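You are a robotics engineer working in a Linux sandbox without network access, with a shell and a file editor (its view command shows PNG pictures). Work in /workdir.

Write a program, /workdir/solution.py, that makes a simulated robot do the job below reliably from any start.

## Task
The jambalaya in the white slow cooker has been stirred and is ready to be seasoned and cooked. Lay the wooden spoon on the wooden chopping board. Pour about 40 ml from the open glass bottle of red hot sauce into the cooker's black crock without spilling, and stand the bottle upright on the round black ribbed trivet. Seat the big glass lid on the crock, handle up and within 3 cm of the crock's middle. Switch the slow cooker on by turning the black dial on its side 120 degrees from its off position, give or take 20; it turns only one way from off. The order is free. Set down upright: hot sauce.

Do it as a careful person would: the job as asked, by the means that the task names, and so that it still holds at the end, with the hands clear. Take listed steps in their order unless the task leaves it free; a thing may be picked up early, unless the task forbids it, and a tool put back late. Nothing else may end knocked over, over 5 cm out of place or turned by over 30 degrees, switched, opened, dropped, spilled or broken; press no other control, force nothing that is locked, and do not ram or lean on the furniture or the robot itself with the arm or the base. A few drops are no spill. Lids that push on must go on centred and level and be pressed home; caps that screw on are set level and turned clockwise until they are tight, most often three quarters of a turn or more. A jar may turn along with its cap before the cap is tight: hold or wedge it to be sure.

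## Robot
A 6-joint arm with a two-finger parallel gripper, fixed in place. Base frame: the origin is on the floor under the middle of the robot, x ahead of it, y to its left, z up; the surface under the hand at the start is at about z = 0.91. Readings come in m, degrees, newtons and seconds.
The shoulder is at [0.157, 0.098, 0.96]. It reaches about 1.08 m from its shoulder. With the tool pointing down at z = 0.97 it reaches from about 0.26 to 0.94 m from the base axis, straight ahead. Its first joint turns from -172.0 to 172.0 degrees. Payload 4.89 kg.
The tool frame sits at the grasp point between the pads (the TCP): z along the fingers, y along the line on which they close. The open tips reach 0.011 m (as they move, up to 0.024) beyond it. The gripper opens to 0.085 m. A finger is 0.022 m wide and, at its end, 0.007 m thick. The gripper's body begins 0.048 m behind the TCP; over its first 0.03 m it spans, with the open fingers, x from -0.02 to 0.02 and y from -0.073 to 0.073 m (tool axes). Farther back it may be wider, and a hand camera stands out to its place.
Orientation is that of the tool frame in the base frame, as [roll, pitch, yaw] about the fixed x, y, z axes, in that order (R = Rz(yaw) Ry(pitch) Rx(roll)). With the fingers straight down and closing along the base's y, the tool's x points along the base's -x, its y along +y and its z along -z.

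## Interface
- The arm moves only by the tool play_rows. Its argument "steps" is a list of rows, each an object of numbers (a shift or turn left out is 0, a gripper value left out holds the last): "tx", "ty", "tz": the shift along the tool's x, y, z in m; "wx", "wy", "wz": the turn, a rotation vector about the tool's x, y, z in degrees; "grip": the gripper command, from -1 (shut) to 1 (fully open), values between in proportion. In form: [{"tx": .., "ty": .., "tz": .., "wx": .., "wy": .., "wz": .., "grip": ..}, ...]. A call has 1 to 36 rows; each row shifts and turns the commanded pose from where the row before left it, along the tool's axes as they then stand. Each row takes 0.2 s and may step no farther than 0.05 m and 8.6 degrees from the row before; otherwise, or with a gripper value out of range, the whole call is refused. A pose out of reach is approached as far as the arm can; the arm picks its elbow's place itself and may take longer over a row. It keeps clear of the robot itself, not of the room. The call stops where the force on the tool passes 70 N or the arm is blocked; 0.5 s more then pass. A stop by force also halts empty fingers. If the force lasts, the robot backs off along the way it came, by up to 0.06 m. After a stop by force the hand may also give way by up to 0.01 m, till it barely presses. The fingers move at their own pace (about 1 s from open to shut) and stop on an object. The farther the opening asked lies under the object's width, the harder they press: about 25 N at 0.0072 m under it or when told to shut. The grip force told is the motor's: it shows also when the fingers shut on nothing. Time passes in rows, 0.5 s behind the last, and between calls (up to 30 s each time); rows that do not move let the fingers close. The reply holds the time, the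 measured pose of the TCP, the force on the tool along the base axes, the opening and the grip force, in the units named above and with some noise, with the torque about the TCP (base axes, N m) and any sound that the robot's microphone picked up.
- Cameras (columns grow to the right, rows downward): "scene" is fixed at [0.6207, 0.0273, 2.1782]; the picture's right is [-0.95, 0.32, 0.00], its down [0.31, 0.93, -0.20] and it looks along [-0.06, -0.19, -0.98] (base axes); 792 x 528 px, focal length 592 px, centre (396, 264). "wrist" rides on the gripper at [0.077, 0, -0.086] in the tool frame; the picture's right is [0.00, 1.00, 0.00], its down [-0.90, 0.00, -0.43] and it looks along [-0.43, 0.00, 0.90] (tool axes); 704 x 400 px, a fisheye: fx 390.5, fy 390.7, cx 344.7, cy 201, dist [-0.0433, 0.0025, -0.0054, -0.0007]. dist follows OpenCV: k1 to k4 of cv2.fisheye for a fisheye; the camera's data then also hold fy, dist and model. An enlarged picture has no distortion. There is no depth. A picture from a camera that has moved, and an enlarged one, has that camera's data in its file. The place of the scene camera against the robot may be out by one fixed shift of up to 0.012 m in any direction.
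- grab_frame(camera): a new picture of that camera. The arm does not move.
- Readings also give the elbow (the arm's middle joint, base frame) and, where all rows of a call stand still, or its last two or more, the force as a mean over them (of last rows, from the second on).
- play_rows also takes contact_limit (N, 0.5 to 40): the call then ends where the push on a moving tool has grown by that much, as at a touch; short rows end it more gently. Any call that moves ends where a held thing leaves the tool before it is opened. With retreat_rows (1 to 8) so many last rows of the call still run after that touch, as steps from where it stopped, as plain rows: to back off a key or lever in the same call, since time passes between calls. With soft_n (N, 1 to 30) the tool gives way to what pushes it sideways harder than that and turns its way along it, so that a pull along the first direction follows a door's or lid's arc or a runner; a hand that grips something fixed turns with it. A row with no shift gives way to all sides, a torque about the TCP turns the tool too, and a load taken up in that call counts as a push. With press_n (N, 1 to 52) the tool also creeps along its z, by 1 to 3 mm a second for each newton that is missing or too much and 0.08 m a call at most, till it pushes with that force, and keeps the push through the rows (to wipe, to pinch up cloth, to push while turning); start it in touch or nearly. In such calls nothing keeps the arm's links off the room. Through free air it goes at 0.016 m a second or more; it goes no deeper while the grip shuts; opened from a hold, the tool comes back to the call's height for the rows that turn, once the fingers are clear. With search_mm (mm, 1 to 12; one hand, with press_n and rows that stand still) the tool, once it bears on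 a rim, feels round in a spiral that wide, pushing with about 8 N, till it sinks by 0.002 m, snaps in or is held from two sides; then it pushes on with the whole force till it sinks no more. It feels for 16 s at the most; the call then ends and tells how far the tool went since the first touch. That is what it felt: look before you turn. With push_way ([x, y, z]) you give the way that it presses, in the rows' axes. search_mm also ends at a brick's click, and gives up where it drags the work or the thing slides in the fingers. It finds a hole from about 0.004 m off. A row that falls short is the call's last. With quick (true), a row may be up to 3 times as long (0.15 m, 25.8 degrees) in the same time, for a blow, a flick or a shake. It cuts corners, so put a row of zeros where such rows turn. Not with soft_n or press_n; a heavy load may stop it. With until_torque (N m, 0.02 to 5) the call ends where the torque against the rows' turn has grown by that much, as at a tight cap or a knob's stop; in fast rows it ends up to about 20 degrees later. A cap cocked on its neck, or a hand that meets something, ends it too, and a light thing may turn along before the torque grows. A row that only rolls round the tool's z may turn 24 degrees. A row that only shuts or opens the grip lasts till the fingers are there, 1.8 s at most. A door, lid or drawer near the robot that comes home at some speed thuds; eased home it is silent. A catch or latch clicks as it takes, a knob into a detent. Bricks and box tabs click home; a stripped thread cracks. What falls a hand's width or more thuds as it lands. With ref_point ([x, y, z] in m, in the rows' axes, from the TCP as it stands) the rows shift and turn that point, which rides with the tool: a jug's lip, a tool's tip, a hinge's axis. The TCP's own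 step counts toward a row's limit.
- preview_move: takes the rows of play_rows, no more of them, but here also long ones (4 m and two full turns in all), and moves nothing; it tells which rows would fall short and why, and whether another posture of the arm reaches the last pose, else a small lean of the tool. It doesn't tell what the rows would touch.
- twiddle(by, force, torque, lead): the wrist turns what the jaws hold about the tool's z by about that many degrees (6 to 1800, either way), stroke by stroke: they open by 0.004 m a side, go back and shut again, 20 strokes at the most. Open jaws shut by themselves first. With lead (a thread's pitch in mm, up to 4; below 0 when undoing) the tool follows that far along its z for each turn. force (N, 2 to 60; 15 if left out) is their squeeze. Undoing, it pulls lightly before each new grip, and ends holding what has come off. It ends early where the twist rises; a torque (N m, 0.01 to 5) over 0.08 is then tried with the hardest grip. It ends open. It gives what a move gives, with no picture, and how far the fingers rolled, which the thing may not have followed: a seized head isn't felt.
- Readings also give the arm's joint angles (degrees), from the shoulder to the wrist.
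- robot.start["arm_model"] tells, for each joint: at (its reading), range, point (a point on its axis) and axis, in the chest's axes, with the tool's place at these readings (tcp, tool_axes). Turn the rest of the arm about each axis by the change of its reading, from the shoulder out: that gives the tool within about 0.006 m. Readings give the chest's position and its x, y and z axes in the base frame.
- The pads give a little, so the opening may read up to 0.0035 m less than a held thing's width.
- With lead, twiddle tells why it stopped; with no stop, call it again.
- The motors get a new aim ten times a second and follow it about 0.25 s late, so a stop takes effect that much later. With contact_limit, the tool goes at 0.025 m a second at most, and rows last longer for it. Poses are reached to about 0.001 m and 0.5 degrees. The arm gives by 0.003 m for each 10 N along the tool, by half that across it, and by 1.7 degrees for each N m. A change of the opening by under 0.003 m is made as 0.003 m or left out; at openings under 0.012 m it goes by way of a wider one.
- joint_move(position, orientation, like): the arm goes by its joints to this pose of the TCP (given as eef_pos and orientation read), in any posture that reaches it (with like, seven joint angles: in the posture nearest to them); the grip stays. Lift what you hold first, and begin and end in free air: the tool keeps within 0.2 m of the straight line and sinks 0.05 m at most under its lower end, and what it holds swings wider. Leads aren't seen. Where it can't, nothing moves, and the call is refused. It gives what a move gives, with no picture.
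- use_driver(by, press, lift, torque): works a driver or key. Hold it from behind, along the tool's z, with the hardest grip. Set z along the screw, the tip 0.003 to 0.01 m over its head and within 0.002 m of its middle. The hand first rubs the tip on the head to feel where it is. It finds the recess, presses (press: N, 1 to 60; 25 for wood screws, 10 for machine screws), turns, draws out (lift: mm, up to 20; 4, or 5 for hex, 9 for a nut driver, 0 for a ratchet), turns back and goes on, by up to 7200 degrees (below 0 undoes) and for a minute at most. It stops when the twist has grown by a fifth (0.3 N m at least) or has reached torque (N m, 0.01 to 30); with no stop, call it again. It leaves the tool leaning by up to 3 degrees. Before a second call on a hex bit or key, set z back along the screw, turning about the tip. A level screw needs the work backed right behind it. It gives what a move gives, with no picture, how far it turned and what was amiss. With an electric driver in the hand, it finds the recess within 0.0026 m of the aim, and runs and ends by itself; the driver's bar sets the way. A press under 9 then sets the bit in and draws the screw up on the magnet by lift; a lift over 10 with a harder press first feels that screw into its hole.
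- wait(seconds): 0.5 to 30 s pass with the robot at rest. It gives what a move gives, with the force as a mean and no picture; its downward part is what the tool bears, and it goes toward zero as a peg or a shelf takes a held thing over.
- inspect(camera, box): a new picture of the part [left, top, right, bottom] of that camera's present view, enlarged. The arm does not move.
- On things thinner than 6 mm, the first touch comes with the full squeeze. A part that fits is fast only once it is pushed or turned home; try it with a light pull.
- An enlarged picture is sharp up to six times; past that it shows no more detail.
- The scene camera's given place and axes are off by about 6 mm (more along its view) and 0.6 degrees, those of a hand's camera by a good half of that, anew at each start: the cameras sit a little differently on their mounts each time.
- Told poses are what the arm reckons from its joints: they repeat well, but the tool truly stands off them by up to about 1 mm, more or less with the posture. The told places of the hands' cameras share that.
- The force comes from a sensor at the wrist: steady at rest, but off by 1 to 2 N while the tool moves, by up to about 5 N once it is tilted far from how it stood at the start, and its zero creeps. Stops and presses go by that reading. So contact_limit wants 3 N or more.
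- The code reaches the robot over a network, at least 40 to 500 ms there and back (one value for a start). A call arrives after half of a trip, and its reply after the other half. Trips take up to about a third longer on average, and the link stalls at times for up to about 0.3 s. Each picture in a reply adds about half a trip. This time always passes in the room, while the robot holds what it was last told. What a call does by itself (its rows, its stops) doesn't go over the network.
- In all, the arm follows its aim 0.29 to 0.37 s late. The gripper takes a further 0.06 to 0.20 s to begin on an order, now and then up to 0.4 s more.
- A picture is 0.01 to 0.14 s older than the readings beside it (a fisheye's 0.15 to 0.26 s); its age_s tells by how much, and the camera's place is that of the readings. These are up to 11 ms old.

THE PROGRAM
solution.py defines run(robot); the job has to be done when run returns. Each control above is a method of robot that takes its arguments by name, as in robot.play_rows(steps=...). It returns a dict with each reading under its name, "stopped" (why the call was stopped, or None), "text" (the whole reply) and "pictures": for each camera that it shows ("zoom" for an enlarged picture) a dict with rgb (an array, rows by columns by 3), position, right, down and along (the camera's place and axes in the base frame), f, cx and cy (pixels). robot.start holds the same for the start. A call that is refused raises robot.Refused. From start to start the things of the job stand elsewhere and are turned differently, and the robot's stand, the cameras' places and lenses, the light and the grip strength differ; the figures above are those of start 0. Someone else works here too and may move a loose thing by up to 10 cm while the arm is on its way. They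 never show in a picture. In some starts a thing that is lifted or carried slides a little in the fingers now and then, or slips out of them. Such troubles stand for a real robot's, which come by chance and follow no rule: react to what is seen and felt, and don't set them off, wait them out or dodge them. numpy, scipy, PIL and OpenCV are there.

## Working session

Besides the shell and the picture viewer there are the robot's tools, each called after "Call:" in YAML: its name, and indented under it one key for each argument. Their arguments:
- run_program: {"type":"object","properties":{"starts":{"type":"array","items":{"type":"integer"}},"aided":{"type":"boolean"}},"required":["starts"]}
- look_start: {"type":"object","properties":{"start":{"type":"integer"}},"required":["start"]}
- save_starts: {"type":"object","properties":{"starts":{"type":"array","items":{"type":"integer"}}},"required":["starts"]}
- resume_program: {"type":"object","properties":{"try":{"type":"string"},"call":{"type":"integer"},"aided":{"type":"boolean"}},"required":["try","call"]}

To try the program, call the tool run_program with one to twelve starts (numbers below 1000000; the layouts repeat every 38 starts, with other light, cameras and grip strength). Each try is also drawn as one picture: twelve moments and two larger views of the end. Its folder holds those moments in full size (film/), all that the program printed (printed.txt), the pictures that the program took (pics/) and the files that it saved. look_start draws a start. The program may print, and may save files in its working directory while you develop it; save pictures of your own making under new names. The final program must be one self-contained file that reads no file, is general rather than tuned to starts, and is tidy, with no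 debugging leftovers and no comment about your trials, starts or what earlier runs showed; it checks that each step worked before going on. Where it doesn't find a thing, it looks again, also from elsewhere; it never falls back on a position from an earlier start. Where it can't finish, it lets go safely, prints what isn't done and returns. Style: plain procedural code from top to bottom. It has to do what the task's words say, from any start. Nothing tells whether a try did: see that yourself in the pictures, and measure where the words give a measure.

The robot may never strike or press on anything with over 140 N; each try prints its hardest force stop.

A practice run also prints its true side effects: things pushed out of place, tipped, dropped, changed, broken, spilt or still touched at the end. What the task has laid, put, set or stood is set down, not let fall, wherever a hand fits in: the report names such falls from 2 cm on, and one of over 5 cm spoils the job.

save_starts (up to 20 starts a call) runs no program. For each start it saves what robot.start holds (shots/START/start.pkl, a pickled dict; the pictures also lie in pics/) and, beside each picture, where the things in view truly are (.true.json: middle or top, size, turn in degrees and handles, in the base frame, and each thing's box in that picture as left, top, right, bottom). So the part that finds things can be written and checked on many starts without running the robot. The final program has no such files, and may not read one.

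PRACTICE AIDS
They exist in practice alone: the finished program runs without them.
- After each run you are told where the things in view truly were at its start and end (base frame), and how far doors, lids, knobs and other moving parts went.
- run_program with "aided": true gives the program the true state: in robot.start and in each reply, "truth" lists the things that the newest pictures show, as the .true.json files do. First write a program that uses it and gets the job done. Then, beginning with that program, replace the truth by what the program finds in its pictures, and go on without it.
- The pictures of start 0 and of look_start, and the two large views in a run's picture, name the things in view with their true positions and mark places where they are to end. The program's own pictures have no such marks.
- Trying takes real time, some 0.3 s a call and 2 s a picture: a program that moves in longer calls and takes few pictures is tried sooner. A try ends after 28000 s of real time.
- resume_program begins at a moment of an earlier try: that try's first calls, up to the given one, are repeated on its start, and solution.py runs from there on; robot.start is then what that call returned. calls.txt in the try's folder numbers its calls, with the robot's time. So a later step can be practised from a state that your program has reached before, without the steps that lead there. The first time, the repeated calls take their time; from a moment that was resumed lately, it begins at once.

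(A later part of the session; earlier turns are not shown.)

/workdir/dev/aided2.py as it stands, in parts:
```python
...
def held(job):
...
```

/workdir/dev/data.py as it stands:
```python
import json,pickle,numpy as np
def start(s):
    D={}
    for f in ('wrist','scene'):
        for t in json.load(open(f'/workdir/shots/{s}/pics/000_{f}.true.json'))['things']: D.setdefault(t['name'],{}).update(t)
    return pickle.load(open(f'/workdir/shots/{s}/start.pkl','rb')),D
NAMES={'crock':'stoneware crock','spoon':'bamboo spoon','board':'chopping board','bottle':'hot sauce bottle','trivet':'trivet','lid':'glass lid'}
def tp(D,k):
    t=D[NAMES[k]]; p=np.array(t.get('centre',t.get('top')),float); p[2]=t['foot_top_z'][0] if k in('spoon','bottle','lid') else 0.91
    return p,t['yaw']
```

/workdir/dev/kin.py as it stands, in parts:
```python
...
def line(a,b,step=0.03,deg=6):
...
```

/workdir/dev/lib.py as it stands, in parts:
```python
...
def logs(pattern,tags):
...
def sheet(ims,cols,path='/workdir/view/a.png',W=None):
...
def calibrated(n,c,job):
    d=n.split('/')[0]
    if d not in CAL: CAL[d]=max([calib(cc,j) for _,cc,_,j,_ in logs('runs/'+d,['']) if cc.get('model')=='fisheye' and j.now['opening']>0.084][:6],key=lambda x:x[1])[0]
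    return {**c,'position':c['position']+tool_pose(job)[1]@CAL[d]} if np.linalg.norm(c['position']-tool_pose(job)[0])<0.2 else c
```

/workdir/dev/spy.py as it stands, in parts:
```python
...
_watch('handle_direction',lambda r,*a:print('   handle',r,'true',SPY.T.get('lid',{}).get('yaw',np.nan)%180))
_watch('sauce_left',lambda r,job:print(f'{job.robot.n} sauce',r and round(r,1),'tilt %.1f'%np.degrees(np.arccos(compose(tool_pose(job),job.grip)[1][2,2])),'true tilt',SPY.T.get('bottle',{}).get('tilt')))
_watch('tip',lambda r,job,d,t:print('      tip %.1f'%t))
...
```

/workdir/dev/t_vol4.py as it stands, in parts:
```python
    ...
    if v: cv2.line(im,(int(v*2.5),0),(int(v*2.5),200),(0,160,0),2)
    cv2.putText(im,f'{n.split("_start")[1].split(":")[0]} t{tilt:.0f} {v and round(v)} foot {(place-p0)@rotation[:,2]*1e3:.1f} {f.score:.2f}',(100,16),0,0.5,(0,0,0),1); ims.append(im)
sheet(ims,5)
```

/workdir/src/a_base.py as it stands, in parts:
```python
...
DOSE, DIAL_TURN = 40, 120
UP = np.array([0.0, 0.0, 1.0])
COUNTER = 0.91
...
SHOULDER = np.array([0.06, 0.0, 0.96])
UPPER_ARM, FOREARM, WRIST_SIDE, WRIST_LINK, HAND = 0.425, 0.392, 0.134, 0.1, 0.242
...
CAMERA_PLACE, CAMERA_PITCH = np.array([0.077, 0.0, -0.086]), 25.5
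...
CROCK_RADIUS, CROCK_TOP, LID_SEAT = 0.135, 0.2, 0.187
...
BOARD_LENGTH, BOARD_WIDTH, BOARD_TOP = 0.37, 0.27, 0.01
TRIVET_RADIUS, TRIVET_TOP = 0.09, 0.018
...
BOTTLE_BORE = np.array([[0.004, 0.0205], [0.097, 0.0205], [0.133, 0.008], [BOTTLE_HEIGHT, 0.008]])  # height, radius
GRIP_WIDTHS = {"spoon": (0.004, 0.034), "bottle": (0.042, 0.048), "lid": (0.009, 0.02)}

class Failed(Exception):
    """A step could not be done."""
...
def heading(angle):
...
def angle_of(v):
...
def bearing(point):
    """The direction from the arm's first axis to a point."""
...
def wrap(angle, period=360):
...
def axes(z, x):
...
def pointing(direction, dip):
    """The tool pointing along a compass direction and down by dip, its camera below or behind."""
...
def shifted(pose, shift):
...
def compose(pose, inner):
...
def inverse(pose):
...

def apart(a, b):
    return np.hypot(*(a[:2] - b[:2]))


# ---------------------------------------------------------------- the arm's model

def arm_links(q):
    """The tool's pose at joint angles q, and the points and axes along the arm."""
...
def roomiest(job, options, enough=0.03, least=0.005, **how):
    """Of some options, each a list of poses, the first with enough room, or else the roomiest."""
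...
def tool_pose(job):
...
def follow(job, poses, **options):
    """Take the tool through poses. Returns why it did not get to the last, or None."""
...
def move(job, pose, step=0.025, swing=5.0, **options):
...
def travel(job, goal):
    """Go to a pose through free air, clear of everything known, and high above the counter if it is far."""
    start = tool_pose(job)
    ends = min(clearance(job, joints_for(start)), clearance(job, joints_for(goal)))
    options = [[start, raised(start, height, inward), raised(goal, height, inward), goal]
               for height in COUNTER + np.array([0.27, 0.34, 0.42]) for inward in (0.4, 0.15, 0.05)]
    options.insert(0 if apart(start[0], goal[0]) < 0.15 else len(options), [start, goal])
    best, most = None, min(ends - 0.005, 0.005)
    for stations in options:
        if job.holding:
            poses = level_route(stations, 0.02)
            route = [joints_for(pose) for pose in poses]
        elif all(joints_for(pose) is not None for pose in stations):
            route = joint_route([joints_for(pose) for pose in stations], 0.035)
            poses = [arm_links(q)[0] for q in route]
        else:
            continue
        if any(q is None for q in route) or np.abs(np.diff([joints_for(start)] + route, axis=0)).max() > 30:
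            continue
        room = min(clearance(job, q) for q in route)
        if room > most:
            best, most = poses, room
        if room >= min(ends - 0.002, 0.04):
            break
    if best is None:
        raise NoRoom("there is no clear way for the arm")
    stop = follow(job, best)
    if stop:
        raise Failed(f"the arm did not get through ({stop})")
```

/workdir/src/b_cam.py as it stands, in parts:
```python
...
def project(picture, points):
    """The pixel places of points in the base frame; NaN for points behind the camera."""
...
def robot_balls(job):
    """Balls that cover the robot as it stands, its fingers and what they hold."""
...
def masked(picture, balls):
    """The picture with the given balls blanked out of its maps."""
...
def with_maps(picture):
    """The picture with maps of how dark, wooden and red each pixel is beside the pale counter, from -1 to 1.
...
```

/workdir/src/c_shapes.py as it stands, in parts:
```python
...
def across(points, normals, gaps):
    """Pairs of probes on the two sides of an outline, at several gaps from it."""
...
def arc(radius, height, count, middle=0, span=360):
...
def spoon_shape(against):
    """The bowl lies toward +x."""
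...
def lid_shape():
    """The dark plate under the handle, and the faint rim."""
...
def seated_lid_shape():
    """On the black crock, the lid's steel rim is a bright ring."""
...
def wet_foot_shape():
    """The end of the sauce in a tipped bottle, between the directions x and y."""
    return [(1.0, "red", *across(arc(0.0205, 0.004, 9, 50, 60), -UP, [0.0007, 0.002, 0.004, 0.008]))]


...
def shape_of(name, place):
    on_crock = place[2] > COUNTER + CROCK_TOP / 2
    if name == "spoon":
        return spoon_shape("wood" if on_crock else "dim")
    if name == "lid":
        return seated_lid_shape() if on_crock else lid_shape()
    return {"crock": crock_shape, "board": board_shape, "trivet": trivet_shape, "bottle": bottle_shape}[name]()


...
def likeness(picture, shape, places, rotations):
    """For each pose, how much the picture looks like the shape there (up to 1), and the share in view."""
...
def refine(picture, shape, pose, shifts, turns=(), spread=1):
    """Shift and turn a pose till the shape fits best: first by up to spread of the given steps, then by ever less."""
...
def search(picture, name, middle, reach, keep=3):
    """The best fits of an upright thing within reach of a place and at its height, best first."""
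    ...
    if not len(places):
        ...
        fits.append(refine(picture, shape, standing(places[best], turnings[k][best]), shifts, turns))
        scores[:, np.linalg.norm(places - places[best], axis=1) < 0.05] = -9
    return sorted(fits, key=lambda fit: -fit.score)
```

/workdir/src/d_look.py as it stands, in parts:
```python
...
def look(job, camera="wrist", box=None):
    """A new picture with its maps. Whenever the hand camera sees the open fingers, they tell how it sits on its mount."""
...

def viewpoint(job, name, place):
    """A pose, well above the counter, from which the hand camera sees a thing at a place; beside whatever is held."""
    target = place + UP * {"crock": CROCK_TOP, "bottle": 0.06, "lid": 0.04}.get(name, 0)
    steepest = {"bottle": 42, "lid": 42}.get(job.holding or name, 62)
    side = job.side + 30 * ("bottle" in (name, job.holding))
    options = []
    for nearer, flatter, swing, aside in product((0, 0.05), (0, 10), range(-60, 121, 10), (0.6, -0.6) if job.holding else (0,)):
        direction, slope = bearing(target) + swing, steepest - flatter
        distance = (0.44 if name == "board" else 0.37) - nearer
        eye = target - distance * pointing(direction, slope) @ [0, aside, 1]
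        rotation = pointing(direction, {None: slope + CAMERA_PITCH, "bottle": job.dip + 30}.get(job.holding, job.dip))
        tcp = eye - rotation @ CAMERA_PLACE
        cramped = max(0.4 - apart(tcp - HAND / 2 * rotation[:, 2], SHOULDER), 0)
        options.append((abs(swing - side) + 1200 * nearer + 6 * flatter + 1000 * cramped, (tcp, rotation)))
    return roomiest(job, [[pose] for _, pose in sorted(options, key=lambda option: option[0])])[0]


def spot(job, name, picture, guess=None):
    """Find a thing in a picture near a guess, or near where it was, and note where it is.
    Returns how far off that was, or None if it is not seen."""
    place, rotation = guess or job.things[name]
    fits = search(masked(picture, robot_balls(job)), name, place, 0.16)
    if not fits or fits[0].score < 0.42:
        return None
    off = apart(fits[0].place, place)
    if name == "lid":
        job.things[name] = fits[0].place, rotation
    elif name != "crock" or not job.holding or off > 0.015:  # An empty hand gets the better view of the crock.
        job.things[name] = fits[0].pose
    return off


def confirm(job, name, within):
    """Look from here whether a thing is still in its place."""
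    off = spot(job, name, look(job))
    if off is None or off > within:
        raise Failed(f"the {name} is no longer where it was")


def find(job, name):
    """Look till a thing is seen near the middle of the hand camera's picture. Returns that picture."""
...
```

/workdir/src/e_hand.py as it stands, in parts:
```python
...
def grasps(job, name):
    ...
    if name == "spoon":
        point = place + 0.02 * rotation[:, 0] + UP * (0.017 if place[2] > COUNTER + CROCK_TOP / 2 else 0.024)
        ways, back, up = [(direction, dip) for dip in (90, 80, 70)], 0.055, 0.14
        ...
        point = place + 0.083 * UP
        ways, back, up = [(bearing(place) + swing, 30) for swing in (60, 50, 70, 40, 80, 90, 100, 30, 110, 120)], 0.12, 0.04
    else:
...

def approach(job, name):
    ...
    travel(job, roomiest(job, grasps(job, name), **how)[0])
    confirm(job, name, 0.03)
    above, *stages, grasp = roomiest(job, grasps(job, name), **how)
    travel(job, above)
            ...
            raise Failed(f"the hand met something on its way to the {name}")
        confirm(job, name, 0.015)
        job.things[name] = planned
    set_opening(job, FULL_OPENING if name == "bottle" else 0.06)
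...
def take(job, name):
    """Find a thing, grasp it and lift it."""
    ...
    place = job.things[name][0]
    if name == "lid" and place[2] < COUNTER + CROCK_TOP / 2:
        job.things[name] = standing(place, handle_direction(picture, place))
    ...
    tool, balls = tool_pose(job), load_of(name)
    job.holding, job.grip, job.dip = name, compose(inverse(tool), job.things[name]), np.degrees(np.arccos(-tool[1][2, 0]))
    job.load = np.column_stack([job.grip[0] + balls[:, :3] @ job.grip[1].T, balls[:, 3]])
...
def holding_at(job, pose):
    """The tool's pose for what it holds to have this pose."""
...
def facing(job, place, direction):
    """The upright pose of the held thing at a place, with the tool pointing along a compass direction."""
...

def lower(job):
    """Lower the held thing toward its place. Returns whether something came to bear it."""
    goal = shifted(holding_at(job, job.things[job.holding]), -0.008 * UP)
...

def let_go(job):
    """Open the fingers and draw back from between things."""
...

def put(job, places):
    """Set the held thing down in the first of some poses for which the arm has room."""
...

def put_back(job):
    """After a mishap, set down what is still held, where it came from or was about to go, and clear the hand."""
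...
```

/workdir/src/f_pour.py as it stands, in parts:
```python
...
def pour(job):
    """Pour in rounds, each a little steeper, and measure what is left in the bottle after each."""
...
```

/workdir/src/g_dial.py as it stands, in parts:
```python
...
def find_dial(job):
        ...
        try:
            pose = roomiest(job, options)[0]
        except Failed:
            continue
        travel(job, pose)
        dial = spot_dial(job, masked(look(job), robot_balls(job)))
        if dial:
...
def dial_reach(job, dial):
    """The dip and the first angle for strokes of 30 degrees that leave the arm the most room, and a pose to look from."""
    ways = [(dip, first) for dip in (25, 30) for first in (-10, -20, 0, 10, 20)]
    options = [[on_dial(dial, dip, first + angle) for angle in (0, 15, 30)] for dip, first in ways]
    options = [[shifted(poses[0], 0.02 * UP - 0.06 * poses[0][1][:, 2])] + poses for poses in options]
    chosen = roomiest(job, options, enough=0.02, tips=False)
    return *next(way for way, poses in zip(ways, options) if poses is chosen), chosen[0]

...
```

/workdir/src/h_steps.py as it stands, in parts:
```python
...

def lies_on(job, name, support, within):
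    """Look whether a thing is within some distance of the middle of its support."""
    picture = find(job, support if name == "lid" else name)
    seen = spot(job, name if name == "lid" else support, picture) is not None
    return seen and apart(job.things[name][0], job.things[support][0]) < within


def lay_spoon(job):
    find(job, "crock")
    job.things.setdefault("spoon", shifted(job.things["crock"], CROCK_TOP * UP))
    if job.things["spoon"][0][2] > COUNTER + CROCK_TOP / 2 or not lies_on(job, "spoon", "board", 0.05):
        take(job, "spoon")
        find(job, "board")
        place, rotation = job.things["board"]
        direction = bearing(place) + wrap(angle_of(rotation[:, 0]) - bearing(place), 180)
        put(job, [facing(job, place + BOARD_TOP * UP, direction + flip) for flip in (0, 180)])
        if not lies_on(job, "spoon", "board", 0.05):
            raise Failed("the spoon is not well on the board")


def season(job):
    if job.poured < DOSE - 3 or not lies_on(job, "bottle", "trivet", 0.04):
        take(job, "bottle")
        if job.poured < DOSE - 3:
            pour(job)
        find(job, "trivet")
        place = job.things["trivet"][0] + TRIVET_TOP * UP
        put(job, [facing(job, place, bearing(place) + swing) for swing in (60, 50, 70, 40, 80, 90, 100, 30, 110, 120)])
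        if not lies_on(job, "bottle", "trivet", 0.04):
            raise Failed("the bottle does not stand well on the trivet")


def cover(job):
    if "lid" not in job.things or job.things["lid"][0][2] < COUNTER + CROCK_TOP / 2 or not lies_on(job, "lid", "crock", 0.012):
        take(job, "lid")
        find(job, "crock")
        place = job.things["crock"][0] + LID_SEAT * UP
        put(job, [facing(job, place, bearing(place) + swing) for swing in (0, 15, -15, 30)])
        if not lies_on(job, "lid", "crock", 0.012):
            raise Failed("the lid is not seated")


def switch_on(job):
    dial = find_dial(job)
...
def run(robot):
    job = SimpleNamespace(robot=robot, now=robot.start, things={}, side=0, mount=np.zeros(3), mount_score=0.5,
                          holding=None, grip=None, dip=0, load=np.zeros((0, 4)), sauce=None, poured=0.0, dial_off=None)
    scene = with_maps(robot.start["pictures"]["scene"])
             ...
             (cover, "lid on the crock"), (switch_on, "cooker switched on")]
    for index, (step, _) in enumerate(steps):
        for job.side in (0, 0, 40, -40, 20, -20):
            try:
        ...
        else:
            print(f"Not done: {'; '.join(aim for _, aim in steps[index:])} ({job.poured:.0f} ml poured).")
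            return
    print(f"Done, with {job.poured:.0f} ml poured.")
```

View /workdir/view/a.png

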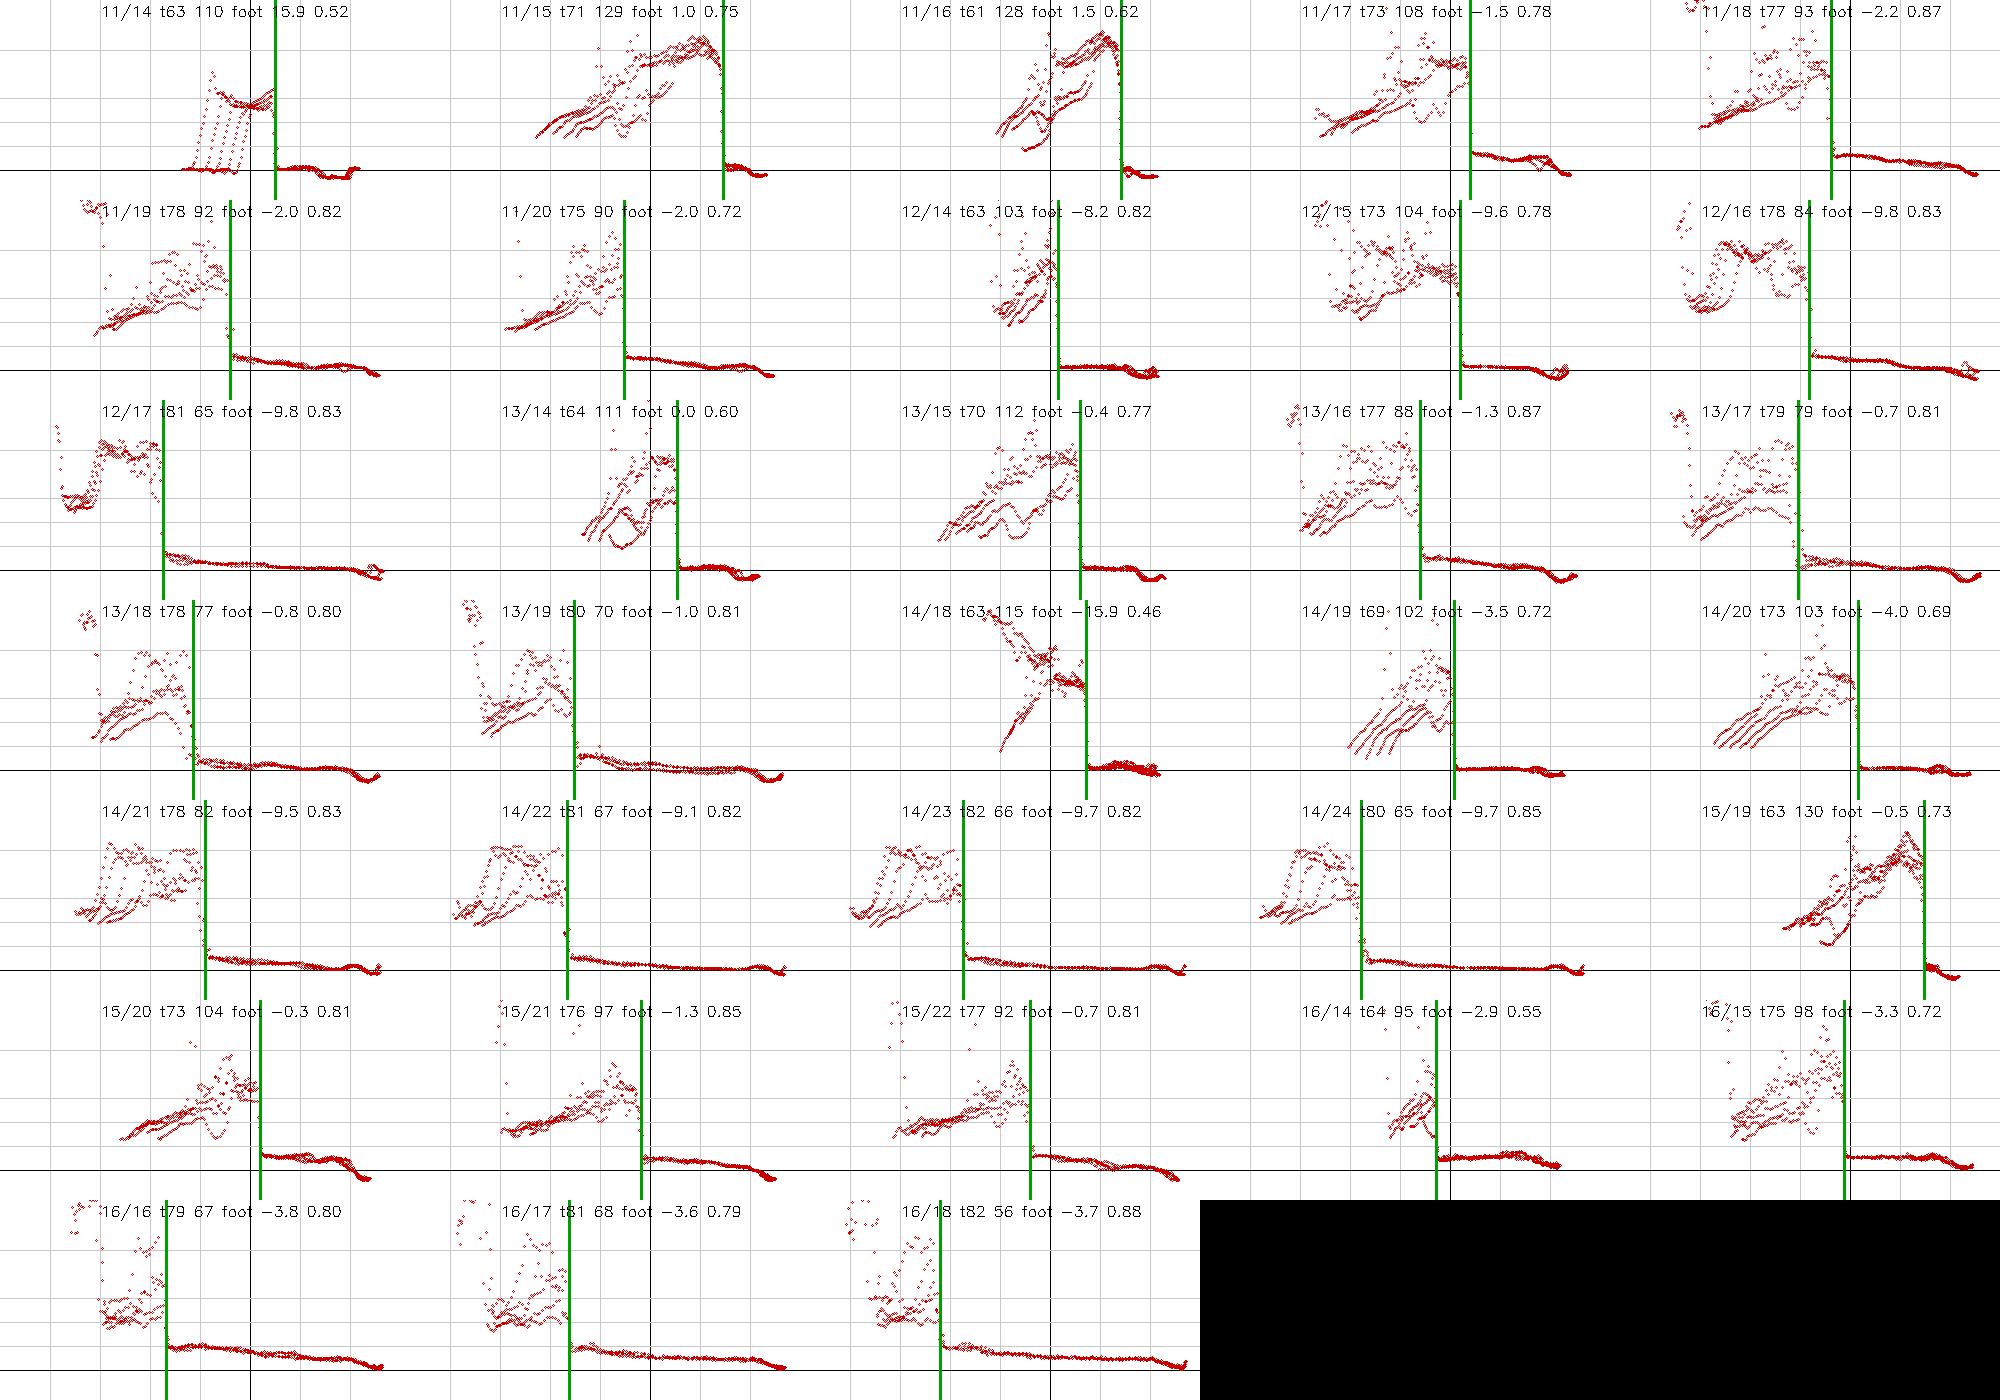

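```bash
cd /workdir/dev && cat > t_foot.py <<'E'
from lib import *
ims=[]
for n,c,T,job,TT in logs(sys.argv[1],['sauce_left']):
    picture=with_maps({**c,"position":c["position"]+tool_pose(job)[1]@job.mount})
    place, rotation = compose(tool_pose(job), job.grip); p0=place
    toward = rotation.T @ (picture["position"] - place)
    x, y = rotation @ heading(angle_of(toward)), rotation @ heading(angle_of(toward) + 90)
    foot = np.column_stack([x, -np.sign(y[2]) * y, rotation[:, 2]])
    tilt=np.degrees(np.arccos(rotation[2,2]))
    if len(sys.argv)>2 and tilt>float(sys.argv[2]): continue
    S=np.arange(-24,24.1,0.5)/1000; P=place+S[:,None]*rotation[:,2]
    im=np.ascontiguousarray(c['rgb'][:250,100:500,::-1]); k=c['rgb'].shape
    im=cv2.resize(c['rgb'][:k[0]*2//5,k[1]//6:k[1]*5//6,::-1],(400,240))
    g=np.full((120,400,3),255,np.uint8); cv2.line(g,(0,100),(400,100),(0,0,0)); cv2.line(g,(200,0),(200,120),(0,0,0))
    for col,shape in (((0,0,220),wet_foot_shape()),((220,0,0),[(1.0, "red", *across(arc(0.0205, 0.004, 15, 20, 120), -UP, [0.0007, 0.002, 0.004]))])):
        sc=likeness(picture,shape,P,np.tile(foot,(len(S),1,1)))[0]
        cv2.polylines(g,[np.column_stack([200+S*8000,100-sc*100]).astype(np.int32)],False,col)
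    for u,v in project(picture,place+arc(0.0205,0.004,9,50,60)@foot.T): cv2.circle(im,(int((u-k[1]//6)*400/(k[1]*4/6)),int(v*240/(k[0]*2//5))),2,(0,255,0),-1)
    cv2.putText(g,f'{n.split("_start")[1].split(":")[0]} t{tilt:.0f}',(4,16),0,0.5,(0,0,0),1); ims.append(np.vstack([im,g]))
sheet(ims,4)
E
python t_foot.py 'runs/019*' 73.5
```

```text
(no output)
```

View /workdir/view/a.png

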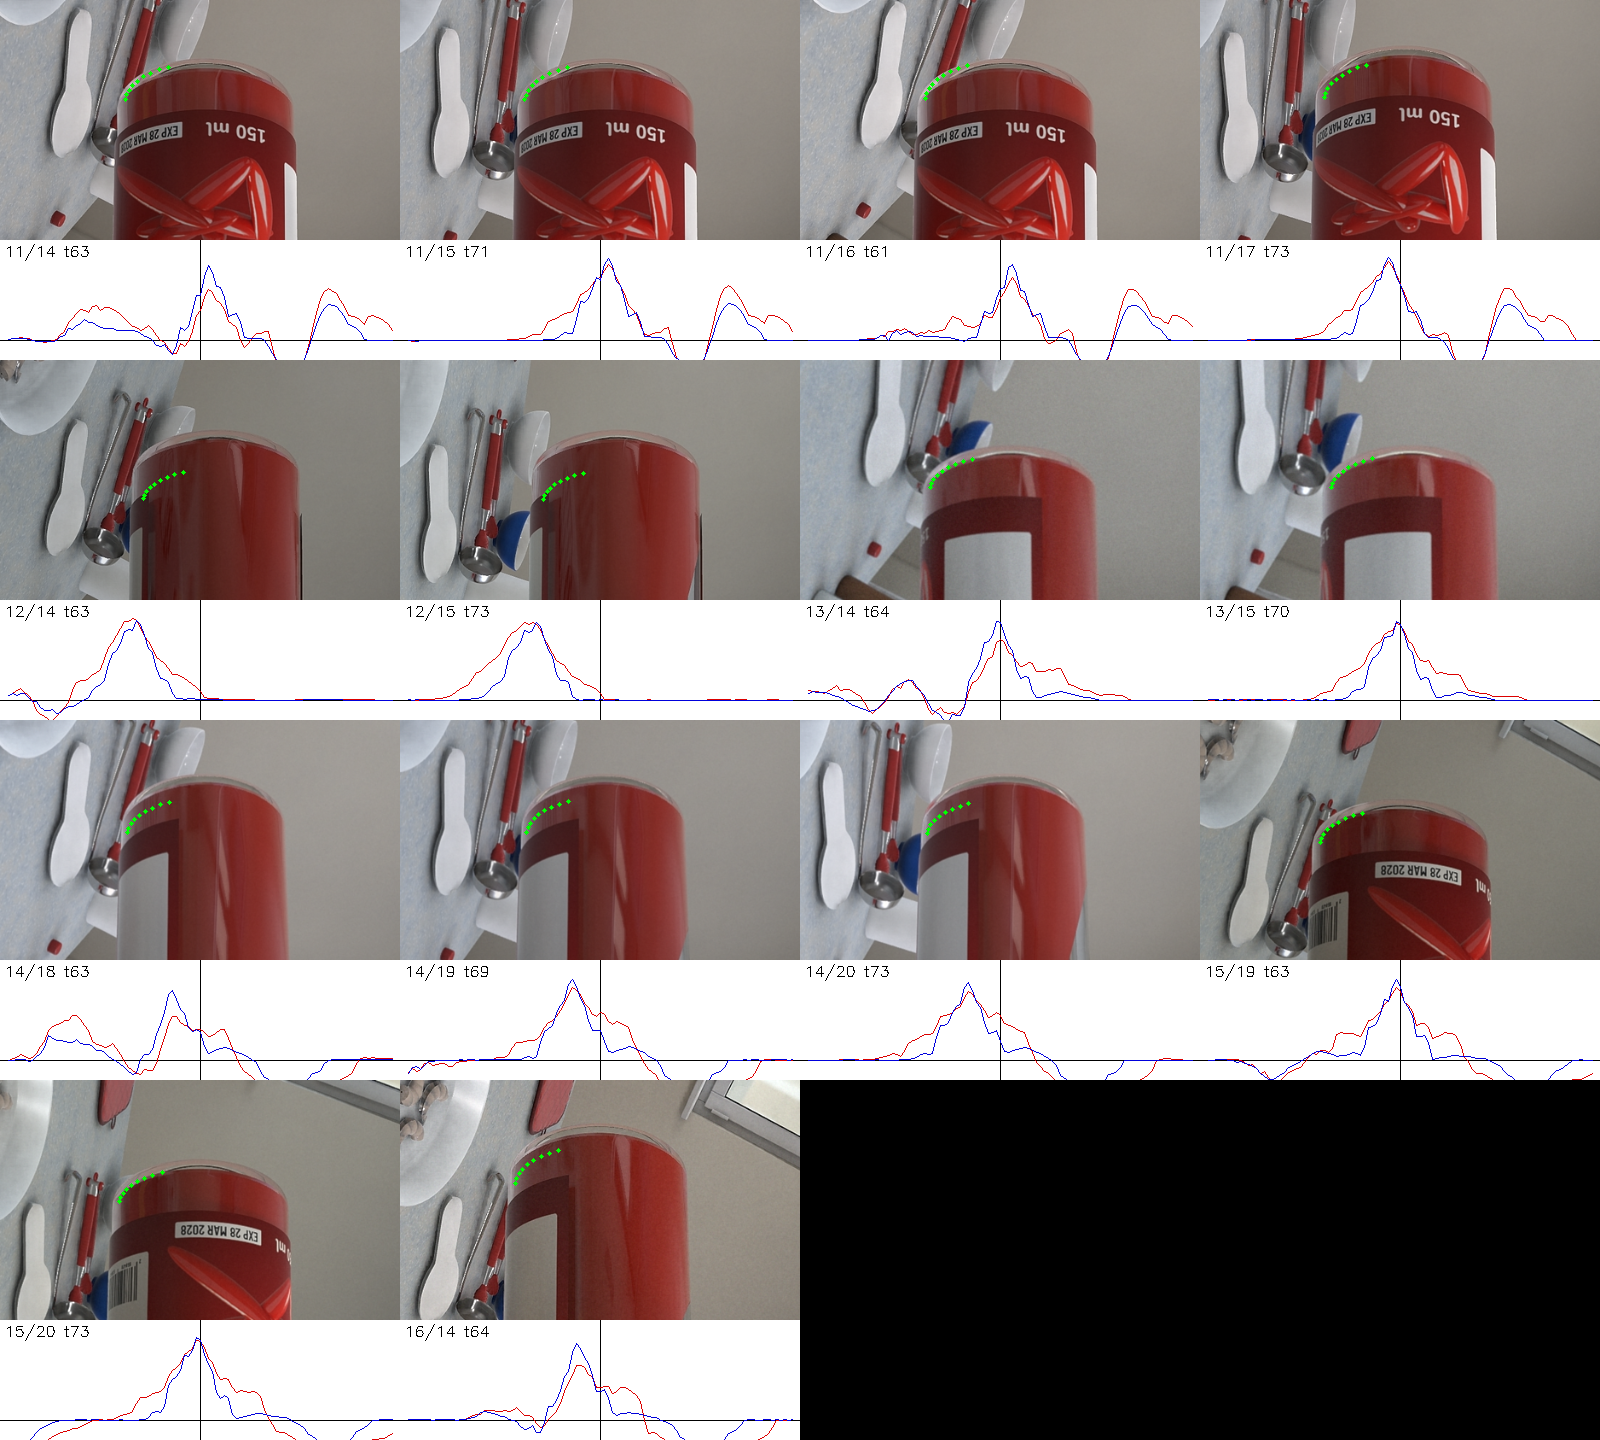

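```bash
cd /workdir/dev && sed -i 's/if len(sys.argv)>2 and tilt>float(sys.argv\[2\]): continue/if len(sys.argv)>2 and not float(sys.argv[2])<tilt<float(sys.argv[3]): continue/' t_foot.py && python t_foot.py 'runs/019*' 77.5 90
```

```text
(no output)
```

View /workdir/view/a.png

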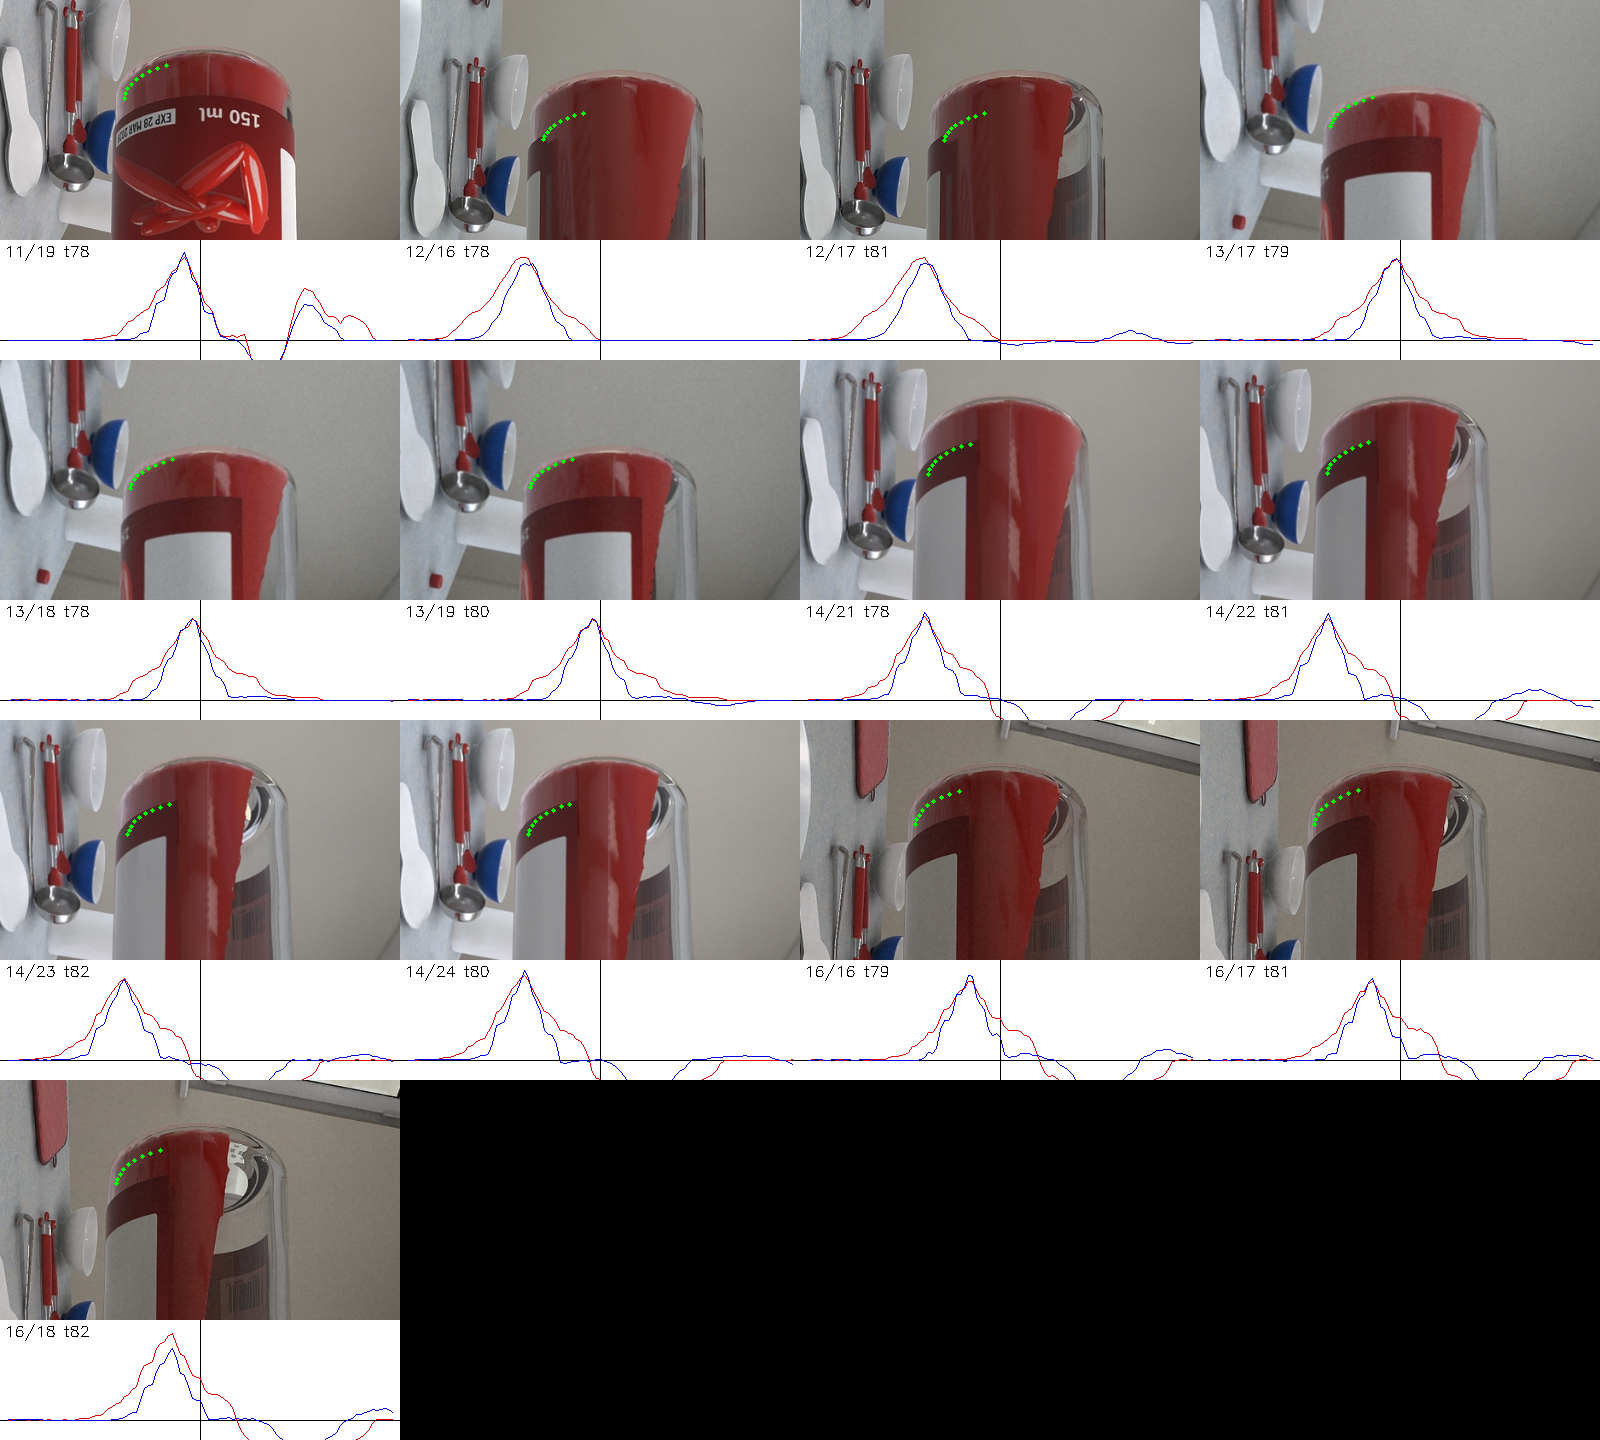

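```bash
cd /workdir && cp -r src /tmp/src_019 && python - <<'E'
import re
def sub(f,a,b):
    s=open(f).read(); assert s.count(a)==1,(f,a,s.count(a)); open(f,'w').write(s.replace(a,b))
A,C,D,E_,F,G,H=['src/'+x for x in 'a_base.py c_shapes.py d_look.py e_hand.py f_pour.py g_dial.py h_steps.py'.split()]
sub(C,'arc(0.0205, 0.004, 9, 50, 60), -UP, [0.0007, 0.002, 0.004, 0.008]','arc(0.0205, 0.004, 15, 20, 120), -UP, [0.0007, 0.002, 0.004]')
sub(A,'''def apart(a, b):
    return np.hypot(*(a[:2] - b[:2]))
''','''def apart(a, b):
    return np.hypot(*(a[:2] - b[:2]))


def on_crock(place):
    return place[2] > COUNTER + CROCK_TOP / 2
''')
sub(A,'''    stop = follow(job, best)
    if stop:
        raise Failed(f"the arm did not get through ({stop})")''','''    stop = follow(job, best)
    if stop:
        raise (Failed if job.now["stopped"] else NoRoom)(f"the arm did not get through ({stop})")''')
sub(C,'''    on_crock = place[2] > COUNTER + CROCK_TOP / 2
    if name == "spoon":
        return spoon_shape("wood" if on_crock else "dim")
    if name == "lid":
        return seated_lid_shape() if on_crock else lid_shape()
''','''    if name == "spoon":
        return spoon_shape("wood" if on_crock(place) else "dim")
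    if name == "lid":
        return seated_lid_shape() if on_crock(place) else lid_shape()
''')
sub(C,'''        scores[:, np.linalg.norm(places - places[best], axis=1) < 0.05] = -9
''','''        if name == "lid" and on_crock(middle):  # It may ride on the rim, raised and tilted.
            view = axes(fits[-1].place - picture["position"], UP).T * [[0.002], [0.002], [0.006]]
            fits[-1] = refine(picture, shape, fits[-1].pose, view, 2 * np.eye(3)[:2], spread=2)
        scores[:, np.linalg.norm(places - places[best], axis=1) < 0.05] = -9
''')
sub(D,'''    if name == "spoon":
        yield shifted(job.things["crock"], CROCK_TOP * UP)
''','''    if name in ("spoon", "lid") and "crock" in job.things:
        yield shifted(job.things["crock"], (CROCK_TOP if name == "spoon" else LID_SEAT) * UP)
''')
s=open(D).read()
i,j=s.index('def viewpoint'),s.index('def find(')
s=s[:i]+'''def viewpoint(job, name, place):
    """A pose, well above the counter, from which the hand camera sees a thing at a place; past the bottle, if that is held."""
    target = place + UP * {"crock": CROCK_TOP, "bottle": 0.06, "lid": 0.04}.get(name, 0)
    steepest = 42 if job.holding or name in ("bottle", "lid") else 62
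    side = job.side + 30 * ("bottle" in (name, job.holding))
    asides = (0.6, -0.6) if job.holding else (0,)
    options = []
    for nearer, flatter, swing, aside in product((0, 0.05), (0, 10), range(-60, 121, 10), asides):
        direction, slope = bearing(target) + swing, steepest - flatter
        distance = (0.44 if name == "board" else 0.37) - nearer
        eye = target - distance * pointing(direction, slope) @ [0, aside, 1]
        rotation = pointing(direction, 60 if job.holding else slope + CAMERA_PITCH)
        tcp = eye - rotation @ CAMERA_PLACE
        cramped = max(0.4 - apart(tcp - HAND / 2 * rotation[:, 2], SHOULDER), 0)
        options.append((abs(swing - side) + 1200 * nearer + 6 * flatter + 1000 * cramped, (tcp, rotation)))
    return roomiest(job, [[pose] for _, pose in sorted(options, key=lambda option: option[0])])[0]


def spot(job, name, picture, guess=None, least=0.42):
    """Find a thing in a picture near a guess, or near where it was, and note where it is.
    Returns how far off that was, or None if nothing there has the least likeness to it."""
    place, rotation = guess or job.things[name]
    fits = search(masked(picture, robot_balls(job)), name, place, 0.16)
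    if not fits or fits[0].score < least:
        return None
    off = apart(fits[0].place, place)
    if name == "lid":
        job.things[name] = fits[0].place, rotation
    elif name != "crock" or not job.holding or off > 0.035:  # An empty hand gets the better view of the crock.
        job.things[name] = fits[0].pose
    return off


def still_there(job, name, within):
    """Look from here whether a thing is still in its place."""
    off = spot(job, name, look(job), least=0.3)
    return off is not None and off < within


'''+s[j:]
open(D,'w').write(s)
sub(E_,'(0.017 if place[2] > COUNTER + CROCK_TOP / 2 else 0.024)','(0.017 if on_crock(place) else 0.024)')
sub(E_,'''    confirm(job, name, 0.03)
''','''    if not still_there(job, name, 0.03):
        raise Failed(f"the {name} is no longer where it was")
''')
sub(E_,'''        confirm(job, name, 0.015)
''','''        if not still_there(job, name, 0.025 if name == "spoon" else 0.015):
            raise Failed(f"the {name} is no longer where it was")
''')
sub(E_,'if name == "lid" and place[2] < COUNTER + CROCK_TOP / 2:','if name == "lid" and not on_crock(place):')
sub(E_,'job.holding, job.grip, job.dip = name, compose(inverse(tool), job.things[name]), np.degrees(np.arccos(-tool[1][2, 0]))','job.holding, job.grip = name, compose(inverse(tool), job.things[name])')
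s=open(E_).read()
i,j=s.index('def lower'),s.index('def let_go')
s=s[:i]+'''def lower(job, goal):
    """Lower the held thing toward the tool's goal. Returns whether something came to bear it about there."""
    touched = move(job, shifted(goal, -0.008 * UP), 0.004, contact_limit=10 if job.holding == "lid" else 5)
    return bool(touched) and tool_pose(job)[0][2] < goal[0][2] + 0.035


'''+s[j:]
i,j=s.index('def put('),s.index('def put_back')
s=s[:i]+'''def put(job, places, support=None):
    """Set the held thing down in the first of some poses for which the arm has room.
    Let go of it only when it is borne, and its support is seen to be under it."""
    name = job.holding
    options = [[shifted(holding_at(job, pose), 0.06 * UP), holding_at(job, pose)] for pose in places]
    above, goal = roomiest(job, options, enough=0.025, tips=False)
    travel(job, above)
    if not lower(job, goal) or (support and not still_there(job, support, 0.035)):
        move(job, above, 0.01)
        raise Failed(f"the {name} did not come to rest where it should")
    job.things[name] = compose(goal, job.grip)
    let_go(job)


'''+s[j:]
open(E_,'w').write(s)
sub(E_,'                lower(job)\n','                lower(job, goal)\n')
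sub(G,'for dip in (25, 30) for first in (-10, -20, 0, 10, 20)]','for dip in (25, 30, 35) for first in (-10, -20, 0, 10, 20, 30)]')
sub(G,'enough=0.02, tips=False)\n    return *next','enough=0.015, tips=False)\n    return *next')
sub(G,'''            pose = roomiest(job, options)[0]
        except Failed:
            continue
        travel(job, pose)
''','''            travel(job, roomiest(job, options)[0])
        except NoRoom:
            continue
''')
s=open(H).read()
i,j=s.index('def lies_on'),s.index('def switch_on')
s=s[:i]+'''def lies_on(job, name, support, within):
    """Look whether a thing is within some distance of the middle of its support."""
    picture = find(job, name)
    return spot(job, support, picture) is not None and apart(job.things[name][0], job.things[support][0]) < within


def seated(job):
    """Look whether the lid's rim shows as a whole ring in the middle of the crock."""
    picture = find(job, "crock")
    seat = shifted(job.things["crock"], LID_SEAT * UP)[0]
    off = spot(job, "lid", picture, (seat, job.things["lid"][1]), least=0.7)
    return off is not None and off < 0.012


def lay_spoon(job):
    find(job, "crock")
    job.things.setdefault("spoon", shifted(job.things["crock"], CROCK_TOP * UP))
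    if on_crock(job.things["spoon"][0]) or not lies_on(job, "spoon", "board", 0.05):
        find(job, "board")
        take(job, "spoon")
        place, rotation = job.things["board"]
        direction = bearing(place) + wrap(angle_of(rotation[:, 0]) - bearing(place), 180)
        put(job, [facing(job, place + BOARD_TOP * UP, direction + flip) for flip in (0, 180)])
        if not lies_on(job, "spoon", "board", 0.05):
            raise Failed("the spoon is not well on the board")


def season(job):
    if job.poured < DOSE - 3 or not lies_on(job, "bottle", "trivet", 0.04):
        take(job, "bottle")
        if job.poured < DOSE - 3:
            pour(job)
        find(job, "trivet")
        place = job.things["trivet"][0] + TRIVET_TOP * UP
        put(job, [facing(job, place, bearing(place) + swing) for swing in BOTTLE_SWINGS], "trivet")
        if not lies_on(job, "bottle", "trivet", 0.04):
            raise Failed("the bottle does not stand well on the trivet")


def cover(job):
    if on_crock(job.things["spoon"][0]):
        raise Failed("the spoon is in the lid's way")
    if not seated(job):
        take(job, "lid")
        place = job.things["crock"][0] + LID_SEAT * UP
        put(job, [facing(job, place, bearing(place) + swing) for swing in (0, 15, -15, 30)], "crock")
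        if not seated(job):
            raise Failed("the lid is not seated")


'''+s[j:]
open(H,'w').write(s)
sub(H,'holding=None, grip=None, dip=0, load','holding=None, grip=None, load')
sub(H,'''    for index, (step, _) in enumerate(steps):
''','''    undone = []
    for step, aim in steps:
''')
sub(H,'''            print(f"Not done: {'; '.join(aim for _, aim in steps[index:])} ({job.poured:.0f} ml poured).")
            return
    print(f"Done, with {job.poured:.0f} ml poured.")''','''            undone.append(aim)
    print(f"Not done: {'; '.join(undone)}." if undone else "Done.", f"{job.poured:.0f} ml were poured.")''')
sub(E_,'for swing in (60, 50, 70, 40, 80, 90, 100, 30, 110, 120)], 0.12','for swing in BOTTLE_SWINGS], 0.12')
sub(A,'GRIP_WIDTHS =','BOTTLE_SWINGS = (60, 50, 70, 40, 80, 90, 100, 30, 110, 120)  # Where the hand comes from, against the arm\'s bearing.\nGRIP_WIDTHS =')
E
grep -n "CROCK_TOP / 2\|confirm\|job.dip" src/*.py; sed -n '/^def put_back/,$p' src/e_hand.py
```

```text
src/a_base.py:116:    return place[2] > COUNTER + CROCK_TOP / 2
def put_back(job):
    """After a mishap, set down what is still held, where it came from or was about to go, and clear the hand."""
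    for _ in range(3):
        try:
            if job.holding and job.now["opening"] > 0.003:
                goal = holding_at(job, job.things[job.holding])
                if apart(goal[0], tool_pose(job)[0]) > 0.015:
                    travel(job, shifted(goal, 0.08 * UP))
                lower(job, goal)
            break
        except Failed as trouble:
            print(trouble)
    if job.holding or tool_pose(job)[0][2] < COUNTER + 0.2 or job.now["opening"] < FULL_OPENING - 0.005:
        let_go(job)
```

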